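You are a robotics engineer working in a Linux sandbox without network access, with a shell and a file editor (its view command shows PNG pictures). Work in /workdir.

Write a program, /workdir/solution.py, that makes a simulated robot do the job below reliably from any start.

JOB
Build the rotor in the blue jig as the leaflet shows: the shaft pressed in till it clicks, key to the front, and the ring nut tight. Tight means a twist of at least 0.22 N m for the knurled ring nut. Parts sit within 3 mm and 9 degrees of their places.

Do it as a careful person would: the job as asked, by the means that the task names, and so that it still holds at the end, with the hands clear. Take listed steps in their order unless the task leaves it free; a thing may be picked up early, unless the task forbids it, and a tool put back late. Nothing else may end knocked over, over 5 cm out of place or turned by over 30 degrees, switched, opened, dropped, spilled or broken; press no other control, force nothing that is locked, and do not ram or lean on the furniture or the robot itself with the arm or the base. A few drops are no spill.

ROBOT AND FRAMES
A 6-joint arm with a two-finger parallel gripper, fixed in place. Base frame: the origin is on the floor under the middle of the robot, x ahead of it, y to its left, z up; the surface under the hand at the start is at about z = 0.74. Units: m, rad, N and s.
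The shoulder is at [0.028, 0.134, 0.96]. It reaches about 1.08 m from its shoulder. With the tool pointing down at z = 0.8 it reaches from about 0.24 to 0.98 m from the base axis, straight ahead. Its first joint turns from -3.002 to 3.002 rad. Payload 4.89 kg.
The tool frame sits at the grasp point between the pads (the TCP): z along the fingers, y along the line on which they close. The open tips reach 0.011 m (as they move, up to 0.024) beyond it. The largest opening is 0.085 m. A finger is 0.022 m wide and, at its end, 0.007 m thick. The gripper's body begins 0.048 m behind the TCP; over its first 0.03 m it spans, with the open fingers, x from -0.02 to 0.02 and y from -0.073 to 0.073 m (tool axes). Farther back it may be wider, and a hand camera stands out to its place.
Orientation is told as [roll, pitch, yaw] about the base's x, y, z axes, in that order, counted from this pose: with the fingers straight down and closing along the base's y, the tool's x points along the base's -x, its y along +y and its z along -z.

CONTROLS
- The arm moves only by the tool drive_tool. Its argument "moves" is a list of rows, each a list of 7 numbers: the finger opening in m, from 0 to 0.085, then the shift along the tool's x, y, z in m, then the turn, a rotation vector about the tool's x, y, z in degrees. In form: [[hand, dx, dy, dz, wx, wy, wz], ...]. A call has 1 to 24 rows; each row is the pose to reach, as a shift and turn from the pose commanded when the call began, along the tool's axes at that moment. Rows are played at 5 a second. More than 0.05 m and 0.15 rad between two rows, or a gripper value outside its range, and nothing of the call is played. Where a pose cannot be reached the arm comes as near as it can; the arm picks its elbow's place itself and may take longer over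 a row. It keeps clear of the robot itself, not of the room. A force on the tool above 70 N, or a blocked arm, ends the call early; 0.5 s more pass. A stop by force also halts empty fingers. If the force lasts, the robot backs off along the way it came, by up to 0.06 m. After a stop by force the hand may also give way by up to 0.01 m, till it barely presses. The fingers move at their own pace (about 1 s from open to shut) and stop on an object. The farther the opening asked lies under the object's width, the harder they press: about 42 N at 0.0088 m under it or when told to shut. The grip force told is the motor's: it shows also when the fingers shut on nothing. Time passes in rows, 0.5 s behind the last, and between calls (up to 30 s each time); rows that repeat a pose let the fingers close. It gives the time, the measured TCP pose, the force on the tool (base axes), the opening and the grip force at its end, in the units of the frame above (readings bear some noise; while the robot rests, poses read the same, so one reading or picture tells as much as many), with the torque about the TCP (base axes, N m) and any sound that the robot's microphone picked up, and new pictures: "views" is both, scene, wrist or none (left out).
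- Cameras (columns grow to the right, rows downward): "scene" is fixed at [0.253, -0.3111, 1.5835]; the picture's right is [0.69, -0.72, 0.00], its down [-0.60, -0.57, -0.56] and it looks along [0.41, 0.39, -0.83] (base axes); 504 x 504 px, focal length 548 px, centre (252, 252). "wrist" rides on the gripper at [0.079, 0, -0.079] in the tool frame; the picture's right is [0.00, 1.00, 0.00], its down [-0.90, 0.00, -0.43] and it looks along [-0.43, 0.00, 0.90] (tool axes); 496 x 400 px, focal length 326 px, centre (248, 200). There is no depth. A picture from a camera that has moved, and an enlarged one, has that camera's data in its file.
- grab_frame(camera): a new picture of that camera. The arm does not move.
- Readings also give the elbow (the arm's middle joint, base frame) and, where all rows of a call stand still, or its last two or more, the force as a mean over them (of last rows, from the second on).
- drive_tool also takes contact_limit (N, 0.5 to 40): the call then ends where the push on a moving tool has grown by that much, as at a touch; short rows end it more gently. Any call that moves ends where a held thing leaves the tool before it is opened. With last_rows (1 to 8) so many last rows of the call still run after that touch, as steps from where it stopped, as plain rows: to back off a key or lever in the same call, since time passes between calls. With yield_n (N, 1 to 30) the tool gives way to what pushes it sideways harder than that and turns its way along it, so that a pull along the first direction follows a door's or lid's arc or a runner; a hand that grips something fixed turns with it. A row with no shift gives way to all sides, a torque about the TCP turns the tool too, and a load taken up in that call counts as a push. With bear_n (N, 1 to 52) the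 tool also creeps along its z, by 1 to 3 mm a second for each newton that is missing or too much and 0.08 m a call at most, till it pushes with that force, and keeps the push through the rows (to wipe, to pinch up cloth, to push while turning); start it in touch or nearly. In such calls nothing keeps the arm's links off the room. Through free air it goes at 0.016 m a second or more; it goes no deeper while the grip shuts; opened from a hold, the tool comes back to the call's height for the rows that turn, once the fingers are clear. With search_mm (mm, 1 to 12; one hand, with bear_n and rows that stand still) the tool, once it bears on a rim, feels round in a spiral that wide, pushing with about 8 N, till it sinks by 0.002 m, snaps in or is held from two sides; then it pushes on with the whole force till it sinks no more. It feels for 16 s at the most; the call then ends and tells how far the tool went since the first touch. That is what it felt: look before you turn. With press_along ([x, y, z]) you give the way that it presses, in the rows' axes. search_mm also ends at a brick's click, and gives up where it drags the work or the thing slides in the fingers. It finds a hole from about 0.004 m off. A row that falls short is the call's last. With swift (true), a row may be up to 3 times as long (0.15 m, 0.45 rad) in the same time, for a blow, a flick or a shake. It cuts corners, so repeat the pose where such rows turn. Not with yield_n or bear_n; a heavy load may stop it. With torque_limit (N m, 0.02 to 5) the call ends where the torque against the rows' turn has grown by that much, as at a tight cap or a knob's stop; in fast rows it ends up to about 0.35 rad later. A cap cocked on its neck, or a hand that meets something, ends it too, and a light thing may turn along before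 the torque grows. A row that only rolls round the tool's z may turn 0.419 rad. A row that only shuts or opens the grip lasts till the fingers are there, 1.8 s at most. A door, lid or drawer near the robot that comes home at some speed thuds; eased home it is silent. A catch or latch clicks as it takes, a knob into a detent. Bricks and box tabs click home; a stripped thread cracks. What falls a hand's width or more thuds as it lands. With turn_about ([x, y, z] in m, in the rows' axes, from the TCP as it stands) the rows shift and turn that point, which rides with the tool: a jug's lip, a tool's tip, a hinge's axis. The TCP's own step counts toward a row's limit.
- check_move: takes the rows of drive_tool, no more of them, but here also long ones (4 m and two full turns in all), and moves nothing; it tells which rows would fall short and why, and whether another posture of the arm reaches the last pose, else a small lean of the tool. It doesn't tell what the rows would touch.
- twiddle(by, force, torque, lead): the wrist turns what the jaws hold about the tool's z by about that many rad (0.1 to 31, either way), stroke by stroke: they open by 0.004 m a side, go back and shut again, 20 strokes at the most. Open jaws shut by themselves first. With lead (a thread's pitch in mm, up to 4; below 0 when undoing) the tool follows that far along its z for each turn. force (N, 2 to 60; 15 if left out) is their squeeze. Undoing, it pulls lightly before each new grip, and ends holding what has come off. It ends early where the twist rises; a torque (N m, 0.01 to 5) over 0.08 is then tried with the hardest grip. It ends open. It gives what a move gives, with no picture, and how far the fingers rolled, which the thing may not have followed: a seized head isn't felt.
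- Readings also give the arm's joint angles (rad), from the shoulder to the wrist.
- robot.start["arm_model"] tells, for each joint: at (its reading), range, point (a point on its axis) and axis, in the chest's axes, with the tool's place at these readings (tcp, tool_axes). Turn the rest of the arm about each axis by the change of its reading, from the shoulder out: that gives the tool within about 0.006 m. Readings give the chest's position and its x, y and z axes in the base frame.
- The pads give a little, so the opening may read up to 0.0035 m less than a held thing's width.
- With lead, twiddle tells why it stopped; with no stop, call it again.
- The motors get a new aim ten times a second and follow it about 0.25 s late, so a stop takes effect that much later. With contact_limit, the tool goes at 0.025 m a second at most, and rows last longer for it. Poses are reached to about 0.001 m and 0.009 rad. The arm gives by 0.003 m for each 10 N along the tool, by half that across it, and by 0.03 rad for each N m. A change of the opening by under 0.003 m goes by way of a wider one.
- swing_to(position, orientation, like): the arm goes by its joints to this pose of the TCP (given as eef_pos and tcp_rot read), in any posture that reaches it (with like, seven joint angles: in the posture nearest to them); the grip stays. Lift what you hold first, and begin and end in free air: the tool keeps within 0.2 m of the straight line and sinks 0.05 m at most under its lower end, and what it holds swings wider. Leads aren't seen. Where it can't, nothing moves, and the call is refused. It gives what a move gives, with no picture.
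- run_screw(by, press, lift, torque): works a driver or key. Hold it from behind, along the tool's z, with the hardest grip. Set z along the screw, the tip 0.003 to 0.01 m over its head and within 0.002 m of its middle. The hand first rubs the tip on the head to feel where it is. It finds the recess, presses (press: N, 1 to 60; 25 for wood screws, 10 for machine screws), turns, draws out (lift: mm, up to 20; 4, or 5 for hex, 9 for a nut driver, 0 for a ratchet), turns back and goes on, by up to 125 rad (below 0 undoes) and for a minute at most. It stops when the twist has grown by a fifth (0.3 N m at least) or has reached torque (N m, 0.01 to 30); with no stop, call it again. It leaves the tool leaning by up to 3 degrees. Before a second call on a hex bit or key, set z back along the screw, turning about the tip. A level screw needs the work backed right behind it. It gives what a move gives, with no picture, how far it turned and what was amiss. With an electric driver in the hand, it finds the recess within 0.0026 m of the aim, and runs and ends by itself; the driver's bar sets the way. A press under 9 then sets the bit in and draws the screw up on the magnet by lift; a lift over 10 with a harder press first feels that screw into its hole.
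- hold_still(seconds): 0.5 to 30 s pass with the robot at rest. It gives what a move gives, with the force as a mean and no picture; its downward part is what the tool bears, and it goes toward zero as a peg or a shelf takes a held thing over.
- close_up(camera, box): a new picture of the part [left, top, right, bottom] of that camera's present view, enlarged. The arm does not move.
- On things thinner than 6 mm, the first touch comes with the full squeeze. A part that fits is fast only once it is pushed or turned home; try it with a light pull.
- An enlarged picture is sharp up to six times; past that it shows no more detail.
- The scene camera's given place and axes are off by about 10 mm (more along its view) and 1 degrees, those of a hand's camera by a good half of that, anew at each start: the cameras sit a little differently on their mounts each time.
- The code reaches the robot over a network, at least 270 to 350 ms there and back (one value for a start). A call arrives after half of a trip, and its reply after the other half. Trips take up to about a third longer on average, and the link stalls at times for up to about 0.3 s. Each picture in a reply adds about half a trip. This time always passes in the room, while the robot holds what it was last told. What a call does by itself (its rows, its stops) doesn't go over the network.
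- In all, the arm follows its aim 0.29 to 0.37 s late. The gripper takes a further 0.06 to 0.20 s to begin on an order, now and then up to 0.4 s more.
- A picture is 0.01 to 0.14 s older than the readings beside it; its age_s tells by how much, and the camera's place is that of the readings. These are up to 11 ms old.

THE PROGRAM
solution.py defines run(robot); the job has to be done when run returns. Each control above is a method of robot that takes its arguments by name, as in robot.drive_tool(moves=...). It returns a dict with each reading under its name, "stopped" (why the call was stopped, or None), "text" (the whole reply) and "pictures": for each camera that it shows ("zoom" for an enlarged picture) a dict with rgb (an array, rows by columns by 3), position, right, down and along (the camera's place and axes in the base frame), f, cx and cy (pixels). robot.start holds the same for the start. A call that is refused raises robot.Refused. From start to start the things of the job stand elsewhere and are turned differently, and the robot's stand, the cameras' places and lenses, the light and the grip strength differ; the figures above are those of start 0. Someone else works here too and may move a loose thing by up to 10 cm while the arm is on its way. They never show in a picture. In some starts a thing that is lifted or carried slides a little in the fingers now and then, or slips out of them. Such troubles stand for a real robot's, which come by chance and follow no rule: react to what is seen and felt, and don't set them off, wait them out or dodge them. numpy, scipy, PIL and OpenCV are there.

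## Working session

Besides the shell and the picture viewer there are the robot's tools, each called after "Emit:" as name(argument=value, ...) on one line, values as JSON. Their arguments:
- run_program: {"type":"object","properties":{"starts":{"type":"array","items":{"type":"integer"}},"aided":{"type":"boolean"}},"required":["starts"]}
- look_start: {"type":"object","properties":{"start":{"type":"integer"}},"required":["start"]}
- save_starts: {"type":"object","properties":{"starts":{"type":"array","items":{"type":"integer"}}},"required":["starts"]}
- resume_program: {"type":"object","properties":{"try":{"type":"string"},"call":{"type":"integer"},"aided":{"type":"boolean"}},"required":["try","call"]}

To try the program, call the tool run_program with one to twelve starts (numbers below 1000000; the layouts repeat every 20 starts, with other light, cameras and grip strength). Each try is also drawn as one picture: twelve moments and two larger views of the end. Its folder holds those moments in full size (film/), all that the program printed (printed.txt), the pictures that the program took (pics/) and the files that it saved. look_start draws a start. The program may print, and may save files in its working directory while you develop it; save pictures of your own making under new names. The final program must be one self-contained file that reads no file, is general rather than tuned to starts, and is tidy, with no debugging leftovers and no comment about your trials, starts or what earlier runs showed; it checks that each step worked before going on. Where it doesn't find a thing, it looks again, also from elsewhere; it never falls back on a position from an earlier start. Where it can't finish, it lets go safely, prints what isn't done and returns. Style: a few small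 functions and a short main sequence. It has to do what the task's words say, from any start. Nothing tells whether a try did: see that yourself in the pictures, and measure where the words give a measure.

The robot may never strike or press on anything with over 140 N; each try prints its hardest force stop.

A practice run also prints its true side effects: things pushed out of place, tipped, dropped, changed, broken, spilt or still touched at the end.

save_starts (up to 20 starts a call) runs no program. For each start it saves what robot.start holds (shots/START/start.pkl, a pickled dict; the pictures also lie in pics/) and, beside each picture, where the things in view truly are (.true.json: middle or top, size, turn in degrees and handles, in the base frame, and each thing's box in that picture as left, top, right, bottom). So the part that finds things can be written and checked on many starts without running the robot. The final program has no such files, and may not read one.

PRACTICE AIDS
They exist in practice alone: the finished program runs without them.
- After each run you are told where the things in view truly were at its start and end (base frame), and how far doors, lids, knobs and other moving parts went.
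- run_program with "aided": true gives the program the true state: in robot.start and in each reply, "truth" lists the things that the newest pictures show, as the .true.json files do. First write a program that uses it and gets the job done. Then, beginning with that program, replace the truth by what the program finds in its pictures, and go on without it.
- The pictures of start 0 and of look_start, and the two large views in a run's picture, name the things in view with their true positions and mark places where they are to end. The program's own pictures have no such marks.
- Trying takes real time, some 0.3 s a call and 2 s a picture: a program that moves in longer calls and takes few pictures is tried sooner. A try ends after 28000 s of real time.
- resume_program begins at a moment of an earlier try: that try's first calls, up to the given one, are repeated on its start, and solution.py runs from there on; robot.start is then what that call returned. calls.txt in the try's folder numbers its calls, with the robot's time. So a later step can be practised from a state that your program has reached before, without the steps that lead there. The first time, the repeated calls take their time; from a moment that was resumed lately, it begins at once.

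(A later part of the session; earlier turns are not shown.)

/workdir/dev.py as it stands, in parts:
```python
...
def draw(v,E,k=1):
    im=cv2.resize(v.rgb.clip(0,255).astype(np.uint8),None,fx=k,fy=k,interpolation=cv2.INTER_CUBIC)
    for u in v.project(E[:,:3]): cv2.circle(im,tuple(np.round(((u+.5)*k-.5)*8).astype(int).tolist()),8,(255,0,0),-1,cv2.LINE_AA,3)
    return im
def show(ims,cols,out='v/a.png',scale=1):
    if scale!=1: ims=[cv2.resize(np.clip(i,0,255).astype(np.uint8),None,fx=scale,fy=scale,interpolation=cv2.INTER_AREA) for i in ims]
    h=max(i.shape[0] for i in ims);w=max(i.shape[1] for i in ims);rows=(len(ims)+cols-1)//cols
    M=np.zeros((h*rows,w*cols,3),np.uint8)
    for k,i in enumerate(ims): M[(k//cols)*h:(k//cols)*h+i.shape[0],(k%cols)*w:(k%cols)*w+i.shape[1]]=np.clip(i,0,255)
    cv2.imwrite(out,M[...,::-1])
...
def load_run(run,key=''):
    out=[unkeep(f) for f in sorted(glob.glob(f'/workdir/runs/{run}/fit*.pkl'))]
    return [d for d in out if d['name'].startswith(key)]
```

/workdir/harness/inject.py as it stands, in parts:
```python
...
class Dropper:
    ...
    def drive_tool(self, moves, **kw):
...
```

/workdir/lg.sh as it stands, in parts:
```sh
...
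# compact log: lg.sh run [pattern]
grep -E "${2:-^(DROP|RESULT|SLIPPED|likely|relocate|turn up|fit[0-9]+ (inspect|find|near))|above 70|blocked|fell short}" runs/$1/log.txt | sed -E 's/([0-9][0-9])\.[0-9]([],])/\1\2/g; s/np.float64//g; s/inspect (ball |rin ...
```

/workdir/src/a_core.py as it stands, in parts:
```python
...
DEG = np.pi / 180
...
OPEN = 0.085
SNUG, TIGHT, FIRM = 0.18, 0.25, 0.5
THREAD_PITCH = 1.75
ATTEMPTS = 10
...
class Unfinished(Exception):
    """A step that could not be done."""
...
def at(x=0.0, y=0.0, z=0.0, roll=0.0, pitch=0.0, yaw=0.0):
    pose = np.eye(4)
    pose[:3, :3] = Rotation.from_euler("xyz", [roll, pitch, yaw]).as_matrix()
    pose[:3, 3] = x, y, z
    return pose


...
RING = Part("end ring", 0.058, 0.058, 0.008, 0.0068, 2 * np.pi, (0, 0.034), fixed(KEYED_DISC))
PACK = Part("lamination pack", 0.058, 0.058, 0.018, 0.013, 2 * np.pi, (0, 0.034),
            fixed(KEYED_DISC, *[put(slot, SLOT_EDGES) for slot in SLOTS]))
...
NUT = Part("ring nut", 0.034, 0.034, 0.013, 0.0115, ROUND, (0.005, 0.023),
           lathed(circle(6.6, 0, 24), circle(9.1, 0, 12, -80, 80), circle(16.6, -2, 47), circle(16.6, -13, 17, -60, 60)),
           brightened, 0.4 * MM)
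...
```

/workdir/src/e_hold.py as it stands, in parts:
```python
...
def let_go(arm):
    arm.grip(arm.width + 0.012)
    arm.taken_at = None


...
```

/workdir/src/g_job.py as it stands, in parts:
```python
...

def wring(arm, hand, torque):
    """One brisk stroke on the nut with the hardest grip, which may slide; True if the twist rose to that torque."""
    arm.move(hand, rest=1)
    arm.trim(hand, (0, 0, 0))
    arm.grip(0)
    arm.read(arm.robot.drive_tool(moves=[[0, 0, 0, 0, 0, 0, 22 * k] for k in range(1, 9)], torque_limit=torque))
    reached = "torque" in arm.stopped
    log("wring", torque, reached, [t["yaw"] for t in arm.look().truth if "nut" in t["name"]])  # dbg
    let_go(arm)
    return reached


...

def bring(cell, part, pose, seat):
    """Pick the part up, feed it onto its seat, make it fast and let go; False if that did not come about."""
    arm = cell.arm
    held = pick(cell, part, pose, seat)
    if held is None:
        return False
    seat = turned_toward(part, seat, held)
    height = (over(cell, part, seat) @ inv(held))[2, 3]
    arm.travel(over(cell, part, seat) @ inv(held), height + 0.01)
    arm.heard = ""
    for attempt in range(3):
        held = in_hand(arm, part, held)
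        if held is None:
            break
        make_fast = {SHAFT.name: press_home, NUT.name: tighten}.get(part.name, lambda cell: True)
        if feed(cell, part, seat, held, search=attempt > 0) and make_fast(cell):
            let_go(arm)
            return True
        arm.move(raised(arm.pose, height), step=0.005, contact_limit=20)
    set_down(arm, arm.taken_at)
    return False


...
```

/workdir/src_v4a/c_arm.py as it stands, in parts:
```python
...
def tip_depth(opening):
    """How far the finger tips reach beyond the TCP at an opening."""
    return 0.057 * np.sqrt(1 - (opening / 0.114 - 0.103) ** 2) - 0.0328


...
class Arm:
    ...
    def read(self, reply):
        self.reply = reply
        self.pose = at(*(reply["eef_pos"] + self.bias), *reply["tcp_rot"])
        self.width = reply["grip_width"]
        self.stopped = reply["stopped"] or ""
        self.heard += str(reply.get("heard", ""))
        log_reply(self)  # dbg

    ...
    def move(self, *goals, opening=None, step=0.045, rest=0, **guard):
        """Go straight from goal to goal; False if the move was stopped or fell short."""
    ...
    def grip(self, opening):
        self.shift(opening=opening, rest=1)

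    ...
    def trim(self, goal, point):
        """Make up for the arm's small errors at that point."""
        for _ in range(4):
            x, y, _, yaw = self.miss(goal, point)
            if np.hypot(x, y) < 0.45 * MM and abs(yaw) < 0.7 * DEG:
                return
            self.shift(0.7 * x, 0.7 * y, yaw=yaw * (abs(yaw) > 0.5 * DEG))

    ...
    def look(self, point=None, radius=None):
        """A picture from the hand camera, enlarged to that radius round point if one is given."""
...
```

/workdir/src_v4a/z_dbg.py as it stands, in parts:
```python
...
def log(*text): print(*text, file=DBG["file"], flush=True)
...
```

```bash
cd /workdir && python3 - <<'EOF'
p='src/g_job.py'; s=open(p).read()
old=s[s.index('def wring'):s.index('def bring')]
new='''def wring(arm, hand, **guard):
    """One brisk stroke on the nut with the hardest grip; True if it stops by torque or ends on a firm twist."""
    arm.move(hand, rest=1)
    arm.trim(hand, (0, 0, 0))
    arm.grip(0)
    arm.read(arm.robot.drive_tool(moves=[[0, 0, 0, 0, 0, 0, 22 * k] for k in range(1, 9)], **guard))
    resisted = "torque" in arm.stopped or arm.reply["moment"][2] > FIRM
    log("wring", guard, resisted, arm.reply["moment"][2], [t["yaw"] for t in arm.look().truth if "nut" in t["name"]])  # dbg
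    let_go(arm)
    return resisted


def tighten(cell):
    """Run the nut down till it resists the twist asked for, then work it firm.

    A stop by torque lets the wrist spring back and ease the nut, so the last strokes run to their end.
    """
    arm = cell.arm
    hand = at(*cell.middle, cell.jig[2, 3] + cell.stack + 0.0055 + tip_depth(NUT.width), yaw=88 * DEG)
    for _ in range(ATTEMPTS):
        arm.read(arm.robot.twiddle(by=11, force=15, torque=TIGHT, lead=THREAD_PITCH))
        arm.opening, arm.taken_at = NUT.width + 0.012, None
        if all(wring(arm, hand, torque_limit=TIGHT) for _ in range(2)):
            for _ in range(6):
                if wring(arm, hand):
                    break
            return True
        arm.move(hand, rest=1)
    raise Unfinished("the ring nut did not come tight")


'''
s=s.replace(old,new); open(p,'w').write(s)
p='src/a_core.py'; s=open(p).read()
s=s.replace("SNUG, TIGHT, FIRM = 0.18, 0.25, 0.5\n","TIGHT, FIRM = 0.23, 0.35\n"); open(p,'w').write(s)
EOF
for s in 17 18 19 21 22 23; do echo "== $s"; grep -E "^(mount|short|searched|SLIPPED|fit.* (held|seated|slot|inspect|find|near))|left the" runs/013_start$s/log.txt | sed -E 's/^fit[0-9]+ //; s/ was \[[^]]*\]//; s/: \[[^]]*\] share/ sh/; s/ rim \[[^]]*\]//; s/lamination //; s/ level=True posture 0 of \[[^]]*\]//; s/(short by [-0-9.]+) .*/\1/; s/(held [a-z ]+) \[[^]]*\]/\1/; s/(seated [a-z ]+) \[[^,]*,[^,]*, ([^,]*),[^]]*\]/\1 dz\2/; s/.*left the.*/LEFT/; s/^mount.*rms/rms/' | tr '\n' '|' | cut -c1-2600; echo; done
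```

```text
== 17
rms 0.37|find shaft sh 0.88|near shaft sh 0.90|held shaft sh 0.96|short by -0.0|seated shaft dz0.6 sh 0.92|inspect end ring sh 1.00|near end ring sh 0.92|LEFT|SLIPPED end ring|seated end ring dz-0.5 sh 0.45|seated end ring dz3.5 sh 0.35|inspect end ring sh 1.00|LEFT|SLIPPED end ring|seated end ring dz-2.3 sh 0.34|seated end ring dz1.6 sh 0.35|inspect end ring sh 1.00|near end ring sh 0.86|held end ring sh 0.99|short by -1.8|seated end ring dz1.3 sh 0.94|inspect pack sh 1.00|near pack sh 0.96|held pack sh 0.98|short by -2.1|seated pack dz0.8 sh 1.00|inspect pack sh 1.00|near pack sh 0.94|held pack sh 0.96|short by 0.6|seated pack dz0.6 sh 0.98|find magnet sh 1.00|near magnet sh 1.00|held magnet sh 1.00|short by -2.3|slot ridge 6.5 sh 1.00|find magnet sh 0.86|near magnet sh 1.00|held magnet sh 1.00|short by -0.9|slot ridge 1.0 sh 0.53|inspect magnet sh 0.61|inspect magnet level=False posture 0 of [0.61, 0.52, 0.56, 0.55, 0.56, 0.54] sh 0.61|slot ridge 7.2 sh 0.94|find magnet sh 0.90|near magnet sh 0.97|held magnet sh 1.00|short by -0.9|slot ridge 6.0 sh 1.00|find magnet sh 1.00|near magnet sh 0.97|held magnet sh 1.00|short by -3.3|slot ridge 1.8 sh 0.50|inspect magnet level=True posture 1 of [0.6, 0.67, 0.58] sh 0.67|inspect magnet level=False posture 1 of [0.6, 0.67, 0.58, 0.53, 0.66, 0.64] sh 0.67|slot ridge 5.9 sh 1.00|inspect end ring sh 1.00|near end ring sh 0.99|held end ring sh 0.95|short by 0.5|seated end ring dz1.6 sh 0.94|inspect ring nut sh 0.99|near ring nut sh 0.00|seated ring nut dz-16.3 sh 0.28|seated ring nut dz0.3 sh 0.17|inspect ring nut sh 0.99|near ring nut sh 0.88|held ring nut sh 0.90|short by 10.8|

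== 18
rms 0.37|find shaft sh 0.87|near shaft sh 0.84|held shaft sh 0.91|short by -0.0|seated shaft dz0.7 sh 0.96|inspect end ring sh 1.00|near end ring sh 0.94|held end ring sh 0.90|short by 28.9|held end ring sh 0.94|short by -2.6|seated end ring dz1.1 sh 0.95|inspect pack sh 0.30|inspect pack level=False posture 0 of [0.3, 0.3, 0.51, 0.41] sh 0.51|inspect pack sh 1.00|near pack sh 0.96|held pack sh 0.97|short by -1.5|seated pack dz1.0 sh 1.00|inspect pack sh 0.30|inspect pack level=False posture 0 of [0.3, 0.24, 0.51, 0.33] sh 0.51|inspect pack sh 1.00|near pack sh 0.96|held pack sh 0.96|short by 0.5|seated pack dz0.7 sh 0.98|find magnet sh 1.00|near magnet sh 1.00|held magnet sh 1.00|short by -2.2|slot ridge 5.9 sh 1.00|find magnet sh 0.93|near magnet sh 1.00|held magnet sh 1.00|short by -0.8|slot ridge 7.4 sh 1.00|find magnet sh 1.00|near magnet sh 1.00|held magnet sh 0.95|short by -1.2|slot ridge 6.8 sh 1.00|find magnet sh 0.87|near magnet sh 0.86|held magnet sh 0.70|held magnet sh 1.00|short by 6.3|held magnet sh 1.00|short by 5.7|searched, short by 1.0|slot ridge 8.3 sh 1.00|inspect end ring sh 1.00|near end ring sh 0.99|held end ring sh 0.94|short by 0.7|seated end ring dz1.9 sh 0.90|inspect ring nut sh 0.97|near ring nut sh 0.96|held ring nut sh 0.87|short by 11.2|seated ring nut dz0.9 sh 0.85|inspect ball bearing sh 1.00|near ball bearing sh 1.00|held ball bearing sh 1.00|short by -0.2|seated ball bearing dz0.9 sh 1.00|

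== 19
rms 0.40|find shaft sh 0.88|near shaft sh 0.89|held shaft sh 0.94|short by -0.1|seated shaft dz0.2 sh 0.94|inspect end ring sh 1.00|near end ring sh 0.95|held end ring sh 0.96|short by -1.9|seated end ring dz1.5 sh 0.98|inspect pack sh 0.23|inspect pack level=False posture 0 of [0.23, 0.22, 0.49, 0.26] sh 0.49|inspect pack sh 1.00|near pack sh 0.96|held pack sh 0.99|short by -0.7|seated pack dz1.0 sh 0.98|inspect pack sh 0.25|inspect pack level=False posture 0 of [0.25, 0.17, 0.48, 0.28] sh 0.48|inspect pack sh 1.00|near pack sh 0.94|held pack sh 0.94|short by 0.1|seated pack dz0.9 sh 0.97|find magnet sh 1.00|near magnet sh 1.00|held magnet sh 0.98|short by -1.7|slot ridge 7.0 sh 1.00|find magnet sh 0.93|near magnet sh 1.00|held magnet sh 1.00|short by -1.9|slot ridge 5.6 sh 0.88|find magnet sh 0.90|near magnet sh 1.00|held magnet sh 1.00|short by -2.0|slot ridge 6.7 sh 1.00|find magnet sh 1.00|near magnet sh 1.00|held magnet sh 1.00|short by -2.2|slot ridge 8.6 sh 1.00|inspect end ring sh 1.00|near end ring sh 0.92|held end ring sh 0.91|short by 0.4|seated end ring dz1.3 sh 0.89|inspect ring nut sh 0.38|inspect ring nut level=False posture 0 of [0.38, 0.31, 0.34, 0.26, 0.31, 0.32] sh 0.38|inspect ring nut sh 0.98|near ring nut sh 0.89|held ring nut sh 0.85|short by 10.1|

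== 21
rms 0.32|find shaft sh 0.78|near shaft sh 0.85|held shaft sh 0.92|short by 0.0|seated shaft dz1.1 sh 0.94|inspect end ring sh 1.00|near end ring sh 0.94|held end ring sh 0.96|short by -2.3|seated end ring dz1.2 sh 0.84|inspect pack sh 0.98|near pack sh 0.94|held pack sh 0.96|short by -2.1|seated pack dz0.8 sh 0.99|inspect pack sh 0.28|inspect pack level=False posture 0 of [0.28, 0.26, 0.5, 0.34] sh 0.50|inspect pack sh 1.00|near pack sh 0.96|held pack sh 0.97|short by 0.7|seated pack dz0.7 sh 0.99|find magnet sh 1.00|near magnet sh 0.97|held magnet sh 1.00|short by -2.0|slot ridge 7.0 sh 1.00|find magnet sh 0.90|near magnet sh 1.00|held magnet sh 1.00|short by -1.3|slot ridge 7.4 sh 1.00|find magnet sh 0.97|near magnet sh 1.00|held magnet sh 1.00|short by -1.8|slot ridge 7.0 sh 1.00|find magnet sh 1.00|near magnet sh 1.00|held magnet sh 1.00|short by -2.2|slot ridge 5.6 sh 1.00|inspect end ring sh 1.00|near end ring sh 0.90|held end ring sh 0.91|short by 0.8|seated end ring dz1.6 sh 0.92|inspect ring nut sh 0.97|near ring nut sh 0.88|held ring nut sh 0.87|short by 11.0|seated ring nut dz0.2 sh 0.85|inspect ball bearing sh 1.00|near ball bearing sh 1.00|held ball bearing sh 0.99|short by -0.4|seated ball bearing dz0.4 sh 1.00|

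== 22
rms 0.42|find shaft sh 0.78|near shaft sh 0.90|held shaft sh 0.92|short by -0.0|seated shaft dz0.5 sh 0.96|inspect end ring sh 1.00|near end ring sh 0.95|held end ring sh 0.92|short by -1.8|seated end ring dz1.0 sh 0.92|inspect pack sh 1.00|near pack sh 0.94|held pack sh 0.99|short by -2.6|seated pack dz0.8 sh 0.97|inspect pack sh 0.31|inspect pack level=False posture 0 of [0.31, 0.3, 0.49, 0.38] sh 0.49|inspect pack sh 1.00|near pack sh 0.99|held pack sh 0.98|short by 0.6|seated pack dz0.7 sh 0.98|find magnet sh 1.00|near magnet sh 1.00|held magnet sh 1.00|short by -2.1|slot ridge 5.9 sh 1.00|find magnet sh 0.93|near magnet sh 1.00|held magnet sh 1.00|short by -1.9|slot ridge 6.9 sh 0.97|find magnet sh 0.93|near magnet sh 1.00|held magnet sh 1.00|short by -2.5|slot ridge 6.5 sh 1.00|find magnet sh 0.87|near magnet sh 0.89|held magnet sh 0.66|held magnet sh 0.95|short by 6.6|held magnet sh 1.00|short by 6.2|searched, short by -5.2|slot ridge 6.8 sh 1.00|inspect end ring sh 1.00|near end ring sh 0.90|held end ring sh 0.96|short by 0.7|seated end ring dz1.6 sh 0.87|inspect ring nut sh 0.95|near ring nut sh 0.93|held ring nut sh 0.88|short by 10.7|seated ring nut dz0.6 sh 0.86|inspect ball bearing sh 1.00|near ball bearing sh 1.00|held ball bearing sh 0.99|short by -0.1|seated ball bearing dz0.5 sh 1.00|

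== 23
rms 0.45|find shaft sh 0.86|near shaft sh 0.88|held shaft sh 0.91|short by -0.1|seated shaft dz0.6 sh 0.92|inspect end ring sh 1.00|near end ring sh 0.97|LEFT|SLIPPED end ring|seated end ring dz-2.1 sh 0.40|seated end ring dz1.4 sh 0.24|inspect end ring sh 1.00|inspect end ring sh 1.00|near end ring sh 0.87|held end ring sh 0.88|short by -1.6|seated end ring dz1.9 sh 0.85|inspect pack sh 1.00|near pack sh 0.98|held pack sh 0.99|short by -0.5|seated pack dz1.3 sh 0.93|inspect pack sh 1.00|near pack sh 0.96|LEFT|SLIPPED pack|seated pack dz-2.8 sh 0.18|seated pack dz1.0 sh 0.12|inspect pack sh 1.00|near pack sh 0.09|seated pack dz-5.3 sh 0.19|seated pack dz-2.9 sh 0.16|inspect pack sh 1.00|near pack sh 0.94|held pack sh 0.99|short by 0.4|seated pack dz0.9 sh 0.88|find magnet sh 0.97|near magnet sh 0.97|held magnet sh 1.00|short by -1.0|slot ridge 5.3 sh 1.00|find magnet sh 0.86|near magnet sh 1.00|held magnet sh 1.00|short by -3.5|slot ridge 4.8 sh 0.97|find magnet sh 0.83|near magnet sh 0.97|held magnet sh 1.00|short by -0.6|slot ridge 7.5 sh 1.00|find magnet sh 0.97|near magnet sh 0.97|held magnet sh 1.00|short by -0.0|slot ridge 1.6 sh 0.59|inspect magnet level=True posture 1 of [0.47, 0.6, 0.56] sh 0.60|inspect magnet level=False posture 1 of [0.47, 0.6, 0.56, 0.45, 0.54, 0.58] sh 0.60|slot ridge 7.3 sh 1.00|inspect end ring sh 1.00|near end ring sh 0.91|held end ring sh 0.92|short by 0.9|seated end ring dz1.8 sh 0.76|inspect ring nut sh 0.99|near ring nut sh 0.84|held ring nut sh 0.78|short by 10.7|
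```

```bash
cd /workdir && for s in 18 22; do n=$(grep -n "find magnet" runs/013_start$s/log.txt | tail -1 | cut -d: -f1); tail -n +$((n-2)) runs/013_start$s/log.txt | head -32 | cut -c1-190; echo; done
```

```text
   t=367.8 [690.3, -175.1, 914.5, 0.0, -0.1, 0.1] F[0.2, 0.7, -0.3] M[0.01, 0.02, 0.03] w=85.0 g=0.0  
tray stripes 1 min 54 med 186
fit042 find magnet: [689.1, -112.7, 779.0, -0.0, 0.0, 90.0] share 0.87
grip [689.1, -112.7, 789.2, 0.0, 0.0, 90.0] clearance 0.001
   t=374.1 [689.5, -112.9, 817.7, 0.2, 0.3, 89.8] F[0.5, -0.6, -1.0] M[-0.03, -0.02, 0.01] w=30.1 g=0.0  
fit043 near magnet: [689.0, -112.6, 779.0, -0.0, 0.0, 90.1] share 0.86
   t=377.0 [689.0, -112.1, 788.0, 0.1, 0.3, 89.8] F[0.8, 0.2, 0.8] M[0.0, 0.0, -0.01] w=30.1 g=0.1  
   t=379.0 [689.0, -112.1, 788.2, 0.1, 0.3, 90.3] F[-0.1, -0.2, 1.1] M[0.0, 0.0, -0.01] w=17.8 g=41.1  
   t=382.9 [615.8, 25.4, 918.9, 0.4, 0.2, 45.2] F[-0.5, 0.9, -0.9] M[0.01, 0.01, -0.03] w=17.8 g=41.1  
fit044 held magnet [-0.5, -0.4, -8.5, -0.1, -0.4, -0.2] was [-0.5, 0.0, -9.2, -0.1, -0.3, -0.2]: [615.8, 24.8, 910.7, 0.2, -0.2, 45.0] share 0.70
fit045 held magnet [-2.1, 0.1, -12.9, -0.0, -15.3, -0.2] was [-0.5, 0.0, -9.2, -0.1, -0.3, -0.2]: [614.3, 24.0, 906.4, 0.3, -15.0, 45.0] share 1.00
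   t=386.0 [620.0, 27.9, 878.6, -0.1, 15.2, 45.7] F[-0.1, 0.8, -0.5] M[-0.01, 0.02, 0.0] w=17.8 g=40.6  
   t=387.3 [618.5, 29.3, 878.5, -0.1, 15.2, 45.6] F[0.9, 0.6, 0.9] M[-0.01, 0.03, 0.02] w=17.8 g=40.6  
at mouth [ 0.02 -0.41  0.27 -2.72]
   t=389.8 [618.5, 29.2, 865.1, -0.1, 15.1, 45.6] F[0.7, 0.2, 1.1] M[0.02, -0.09, -0.01] w=17.8 g=40.7 stopped in row 8: the force on the tool changed by as much as was asked; the commanded 
short by 6.3 [-0.01 -0.34 13.67 -2.72]
   t=393.1 [618.5, 27.9, 920.1, -0.1, 15.2, 45.6] F[-0.2, 0.1, -0.4] M[-0.02, 0.01, 0.03] w=17.8 g=40.8  
fit046 held magnet [-1.9, 0.1, -13.7, -0.0, -15.7, -0.2] was [-2.1, 0.1, -12.9, -0.0, -15.3, -0.2]: [614.9, 24.1, 907.3, -0.2, -0.5, 45.5] share 1.00
   t=395.4 [619.1, 31.8, 879.1, -0.0, 15.7, 45.2] F[0.5, -0.8, -1.1] M[0.01, 0.03, 0.03] w=17.8 g=40.3  
   t=396.6 [619.1, 29.4, 879.0, -0.0, 15.7, 45.1] F[0.8, 0.3, -0.1] M[-0.01, -0.05, 0.01] w=17.8 g=40.4  
   t=397.9 [618.8, 28.6, 878.7, -0.0, 15.7, 45.1] F[0.4, 0.6, 0.0] M[-0.01, -0.04, -0.02] w=17.8 g=40.5  
at mouth [-0.06  0.33  0.81  6.3 ]
   t=400.5 [618.9, 29.1, 865.2, 0.0, 15.5, 45.1] F[0.6, -0.4, 1.1] M[0.11, -0.05, -0.03] w=17.8 g=40.8 stopped in row 8: the force on the tool changed by as much as was asked; the commanded 
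short by 5.7 [-0.29 -0.3  14.33  6.3 ]
   t=409.6 [615.3, 28.9, 860.5, -2.2, 15.6, 44.3] F[1.2, -0.4, 0.4] M[0.07, -0.12, -0.01] w=17.8 g=40.9 stopped in row 3: it sank and bears again, or is held from two sides; the commanded po
searched, short by 1.0 t: 409.6
eef_pos: [0.6157, 0.0291, 0.8605]
tcp_rot: [-0.038, 0.272, 0.773]
force: [1.2, -0.4, 0.4]
mean force: [1.93, 1.25, 7.16]
moment: [0.07, -0.12, -0.01]
grip_width: 0.0178

   t=320.2 [643.0, -326.0, 914.8, 0.1, -0.2, 0.2] F[-0.2, 0.2, -0.4] M[0.01, -0.02, 0.02] w=85.4 g=0.1  
tray stripes 1 min 51 med 192
fit039 find magnet: [640.0, -262.3, 779.0, -0.0, 0.0, 90.0] share 0.87
grip [640.0, -262.3, 789.2, 0.0, 0.0, 90.0] clearance 0.000
   t=326.4 [640.0, -262.2, 815.5, 0.1, 0.1, 89.7] F[-0.3, 0.1, 0.0] M[-0.01, -0.01, -0.03] w=29.5 g=0.1  
fit040 near magnet: [639.9, -262.4, 779.0, 0.0, 0.0, 89.9] share 0.89
   t=329.4 [639.7, -261.6, 788.7, 0.1, 0.1, 90.2] F[0.6, -0.3, 0.5] M[0.01, -0.03, -0.04] w=29.5 g=0.1  
   t=331.3 [639.8, -261.5, 788.9, 0.1, 0.1, 90.2] F[-1.0, 0.3, -0.4] M[-0.03, 0.0, 0.0] w=18.0 g=37.1  
   t=335.1 [565.4, -124.2, 920.7, 0.3, -0.2, 45.4] F[-0.5, -0.6, -0.7] M[0.03, 0.03, 0.0] w=18.0 g=37.3  
fit041 held magnet [-0.9, 0.9, -9.7, -0.1, -1.6, -0.2] was [-0.9, 0.0, -9.9, -0.1, -0.1, -0.2]: [564.0, -124.3, 910.9, 0.2, -1.8, 45.2] share 0.66
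fit042 held magnet [-2.8, 0.2, -13.8, -0.0, -15.3, -0.3] was [-0.9, 0.0, -9.9, -0.1, -0.1, -0.2]: [563.1, -126.2, 906.8, 0.3, -15.5, 45.1] share 0.95
   t=338.1 [571.8, -120.5, 879.6, -0.1, 15.7, 45.3] F[-0.9, -1.1, 0.3] M[-0.04, 0.03, -0.03] w=18.0 g=36.5  
   t=339.3 [570.1, -119.7, 879.0, 0.0, 15.7, 45.3] F[0.0, -0.2, 0.5] M[0.01, -0.03, -0.05] w=18.0 g=36.5  
   t=340.4 [570.5, -120.8, 878.9, 0.1, 15.7, 45.3] F[-0.9, -0.8, -0.5] M[-0.02, -0.02, 0.0] w=18.0 g=36.9  
   t=341.6 [570.5, -120.8, 878.8, 0.1, 15.7, 45.3] F[-0.1, 0.4, 0.4] M[0.02, -0.03, -0.02] w=18.0 g=36.5  
   t=342.9 [570.1, -119.8, 878.8, 0.1, 15.7, 45.3] F[0.6, -0.3, -0.8] M[0.01, 0.03, -0.03] w=18.0 g=37.3  
at mouth [ 0.47 -0.41  0.6   1.58]
   t=345.4 [570.7, -120.0, 866.0, 0.0, 15.6, 45.3] F[0.0, -0.7, 0.0] M[-0.01, -0.01, -0.04] w=18.0 g=36.5 stopped in row 8: the force on the tool changed by as much as was asked; the command
short by 6.6 [-0.26 -0.21 13.42  1.58]
   t=348.5 [570.3, -119.6, 920.0, 0.1, 15.7, 45.3] F[-0.4, 0.2, 0.3] M[0.01, 0.0, 0.0] w=18.0 g=36.8  
fit043 held magnet [-2.9, 0.2, -13.7, -0.0, -15.3, -0.3] was [-2.8, 0.2, -13.8, -0.0, -15.3, -0.3]: [565.9, -123.8, 907.7, 0.0, 0.4, 45.0] share 1.00
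   t=350.9 [570.8, -120.6, 879.5, -0.3, 15.3, 45.2] F[0.6, 0.1, 0.1] M[0.0, 0.02, 0.02] w=18.0 g=37.0  
   t=352.1 [570.8, -120.8, 879.6, -0.2, 15.3, 45.2] F[0.2, 0.5, 0.6] M[0.05, 0.02, 0.01] w=18.0 g=36.6  
   t=353.3 [569.6, -119.9, 879.4, -0.2, 15.3, 45.2] F[0.1, 0.7, -0.6] M[0.01, -0.01, 0.0] w=18.0 g=36.6  
   t=354.5 [570.4, -119.7, 879.2, -0.2, 15.3, 45.2] F[0.7, -0.6, -0.5] M[-0.01, 0.01, 0.02] w=18.0 g=37.1  
   t=355.6 [570.4, -119.8, 879.2, -0.2, 15.3, 45.2] F[0.0, -0.6, -0.5] M[0.0, -0.01, -0.02] w=18.0 g=36.2  
at mouth [-0.21 -0.44  0.13  3.58]
   t=358.3 [570.1, -120.3, 865.5, -0.2, 15.2, 45.1] F[0.2, 0.2, 0.1] M[0.05, -0.05, -0.01] w=18.0 g=36.4 stopped in row 8: the force on the tool changed by as much as was asked; the commande
short by 6.2 [ 0.03 -0.01 13.85  4.58]
   t=370.2 [566.8, -124.4, 854.1, -0.2, 12.7, 45.6] F[0.1, 0.0, 1.5] M[0.02, -0.02, -0.01] w=18.0 g=37.2 stopped in row 3: it sank and bears again, or is held from two sides; the commanded p
searched, short by -5.2 t: 370.2
eef_pos: [0.5662, -0.1241, 0.8541]
```

```bash
cd /workdir && cat > t58.py <<'EOF'
from dev import *
ims=[]
for r in '013_start18','013_start22':
    D=load_run(r,'find magnet')
    ims+=[d['view'].rgb[130:270] for d in D]
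    print([d['line'][:70] for d in D])
show(ims,2,out='v/a.png')
ims=[]
for r in '013_start18','013_start22':
    ims+=[draw(d['view'],d['edges']) for d in load_run(r,'near magnet')[-2:]+load_run(r,'held magnet')[-1:]]
show(ims,3,out='v/b.png')
a=cv2.imread('v/a.png');b=cv2.imread('v/b.png');a=cv2.resize(a,(b.shape[1],a.shape[0]*b.shape[1]//a.shape[1]))
cv2.imwrite('v/a.png',np.vstack([a,b]))
EOF
python3 t58.py
```

```text
['fit030 find magnet: [690.0, -242.5, 779.0, 0.0, 0.0, 89.6] share 1.00', 'fit034 find magnet: [689.5, -197.6, 779.0, 0.0, 0.0, 90.0] share 0.93', 'fit038 find magnet: [689.6, -152.6, 779.0, 0.0, -0.0, 90.3] share 1.00', 'fit042 find magnet: [689.1, -112.7, 779.0, -0.0, 0.0, 90.0] share 0.87']
['fit027 find magnet: [640.7, -392.5, 779.0, 0.0, 0.0, 89.6] share 1.00', 'fit031 find magnet: [640.3, -347.4, 779.0, 0.0, 0.0, 89.9] share 0.93', 'fit035 find magnet: [640.6, -302.4, 779.0, 0.0, -0.0, 90.6] share 0.93', 'fit039 find magnet: [640.0, -262.3, 779.0, -0.0, 0.0, 90.0] share 0.87']
```

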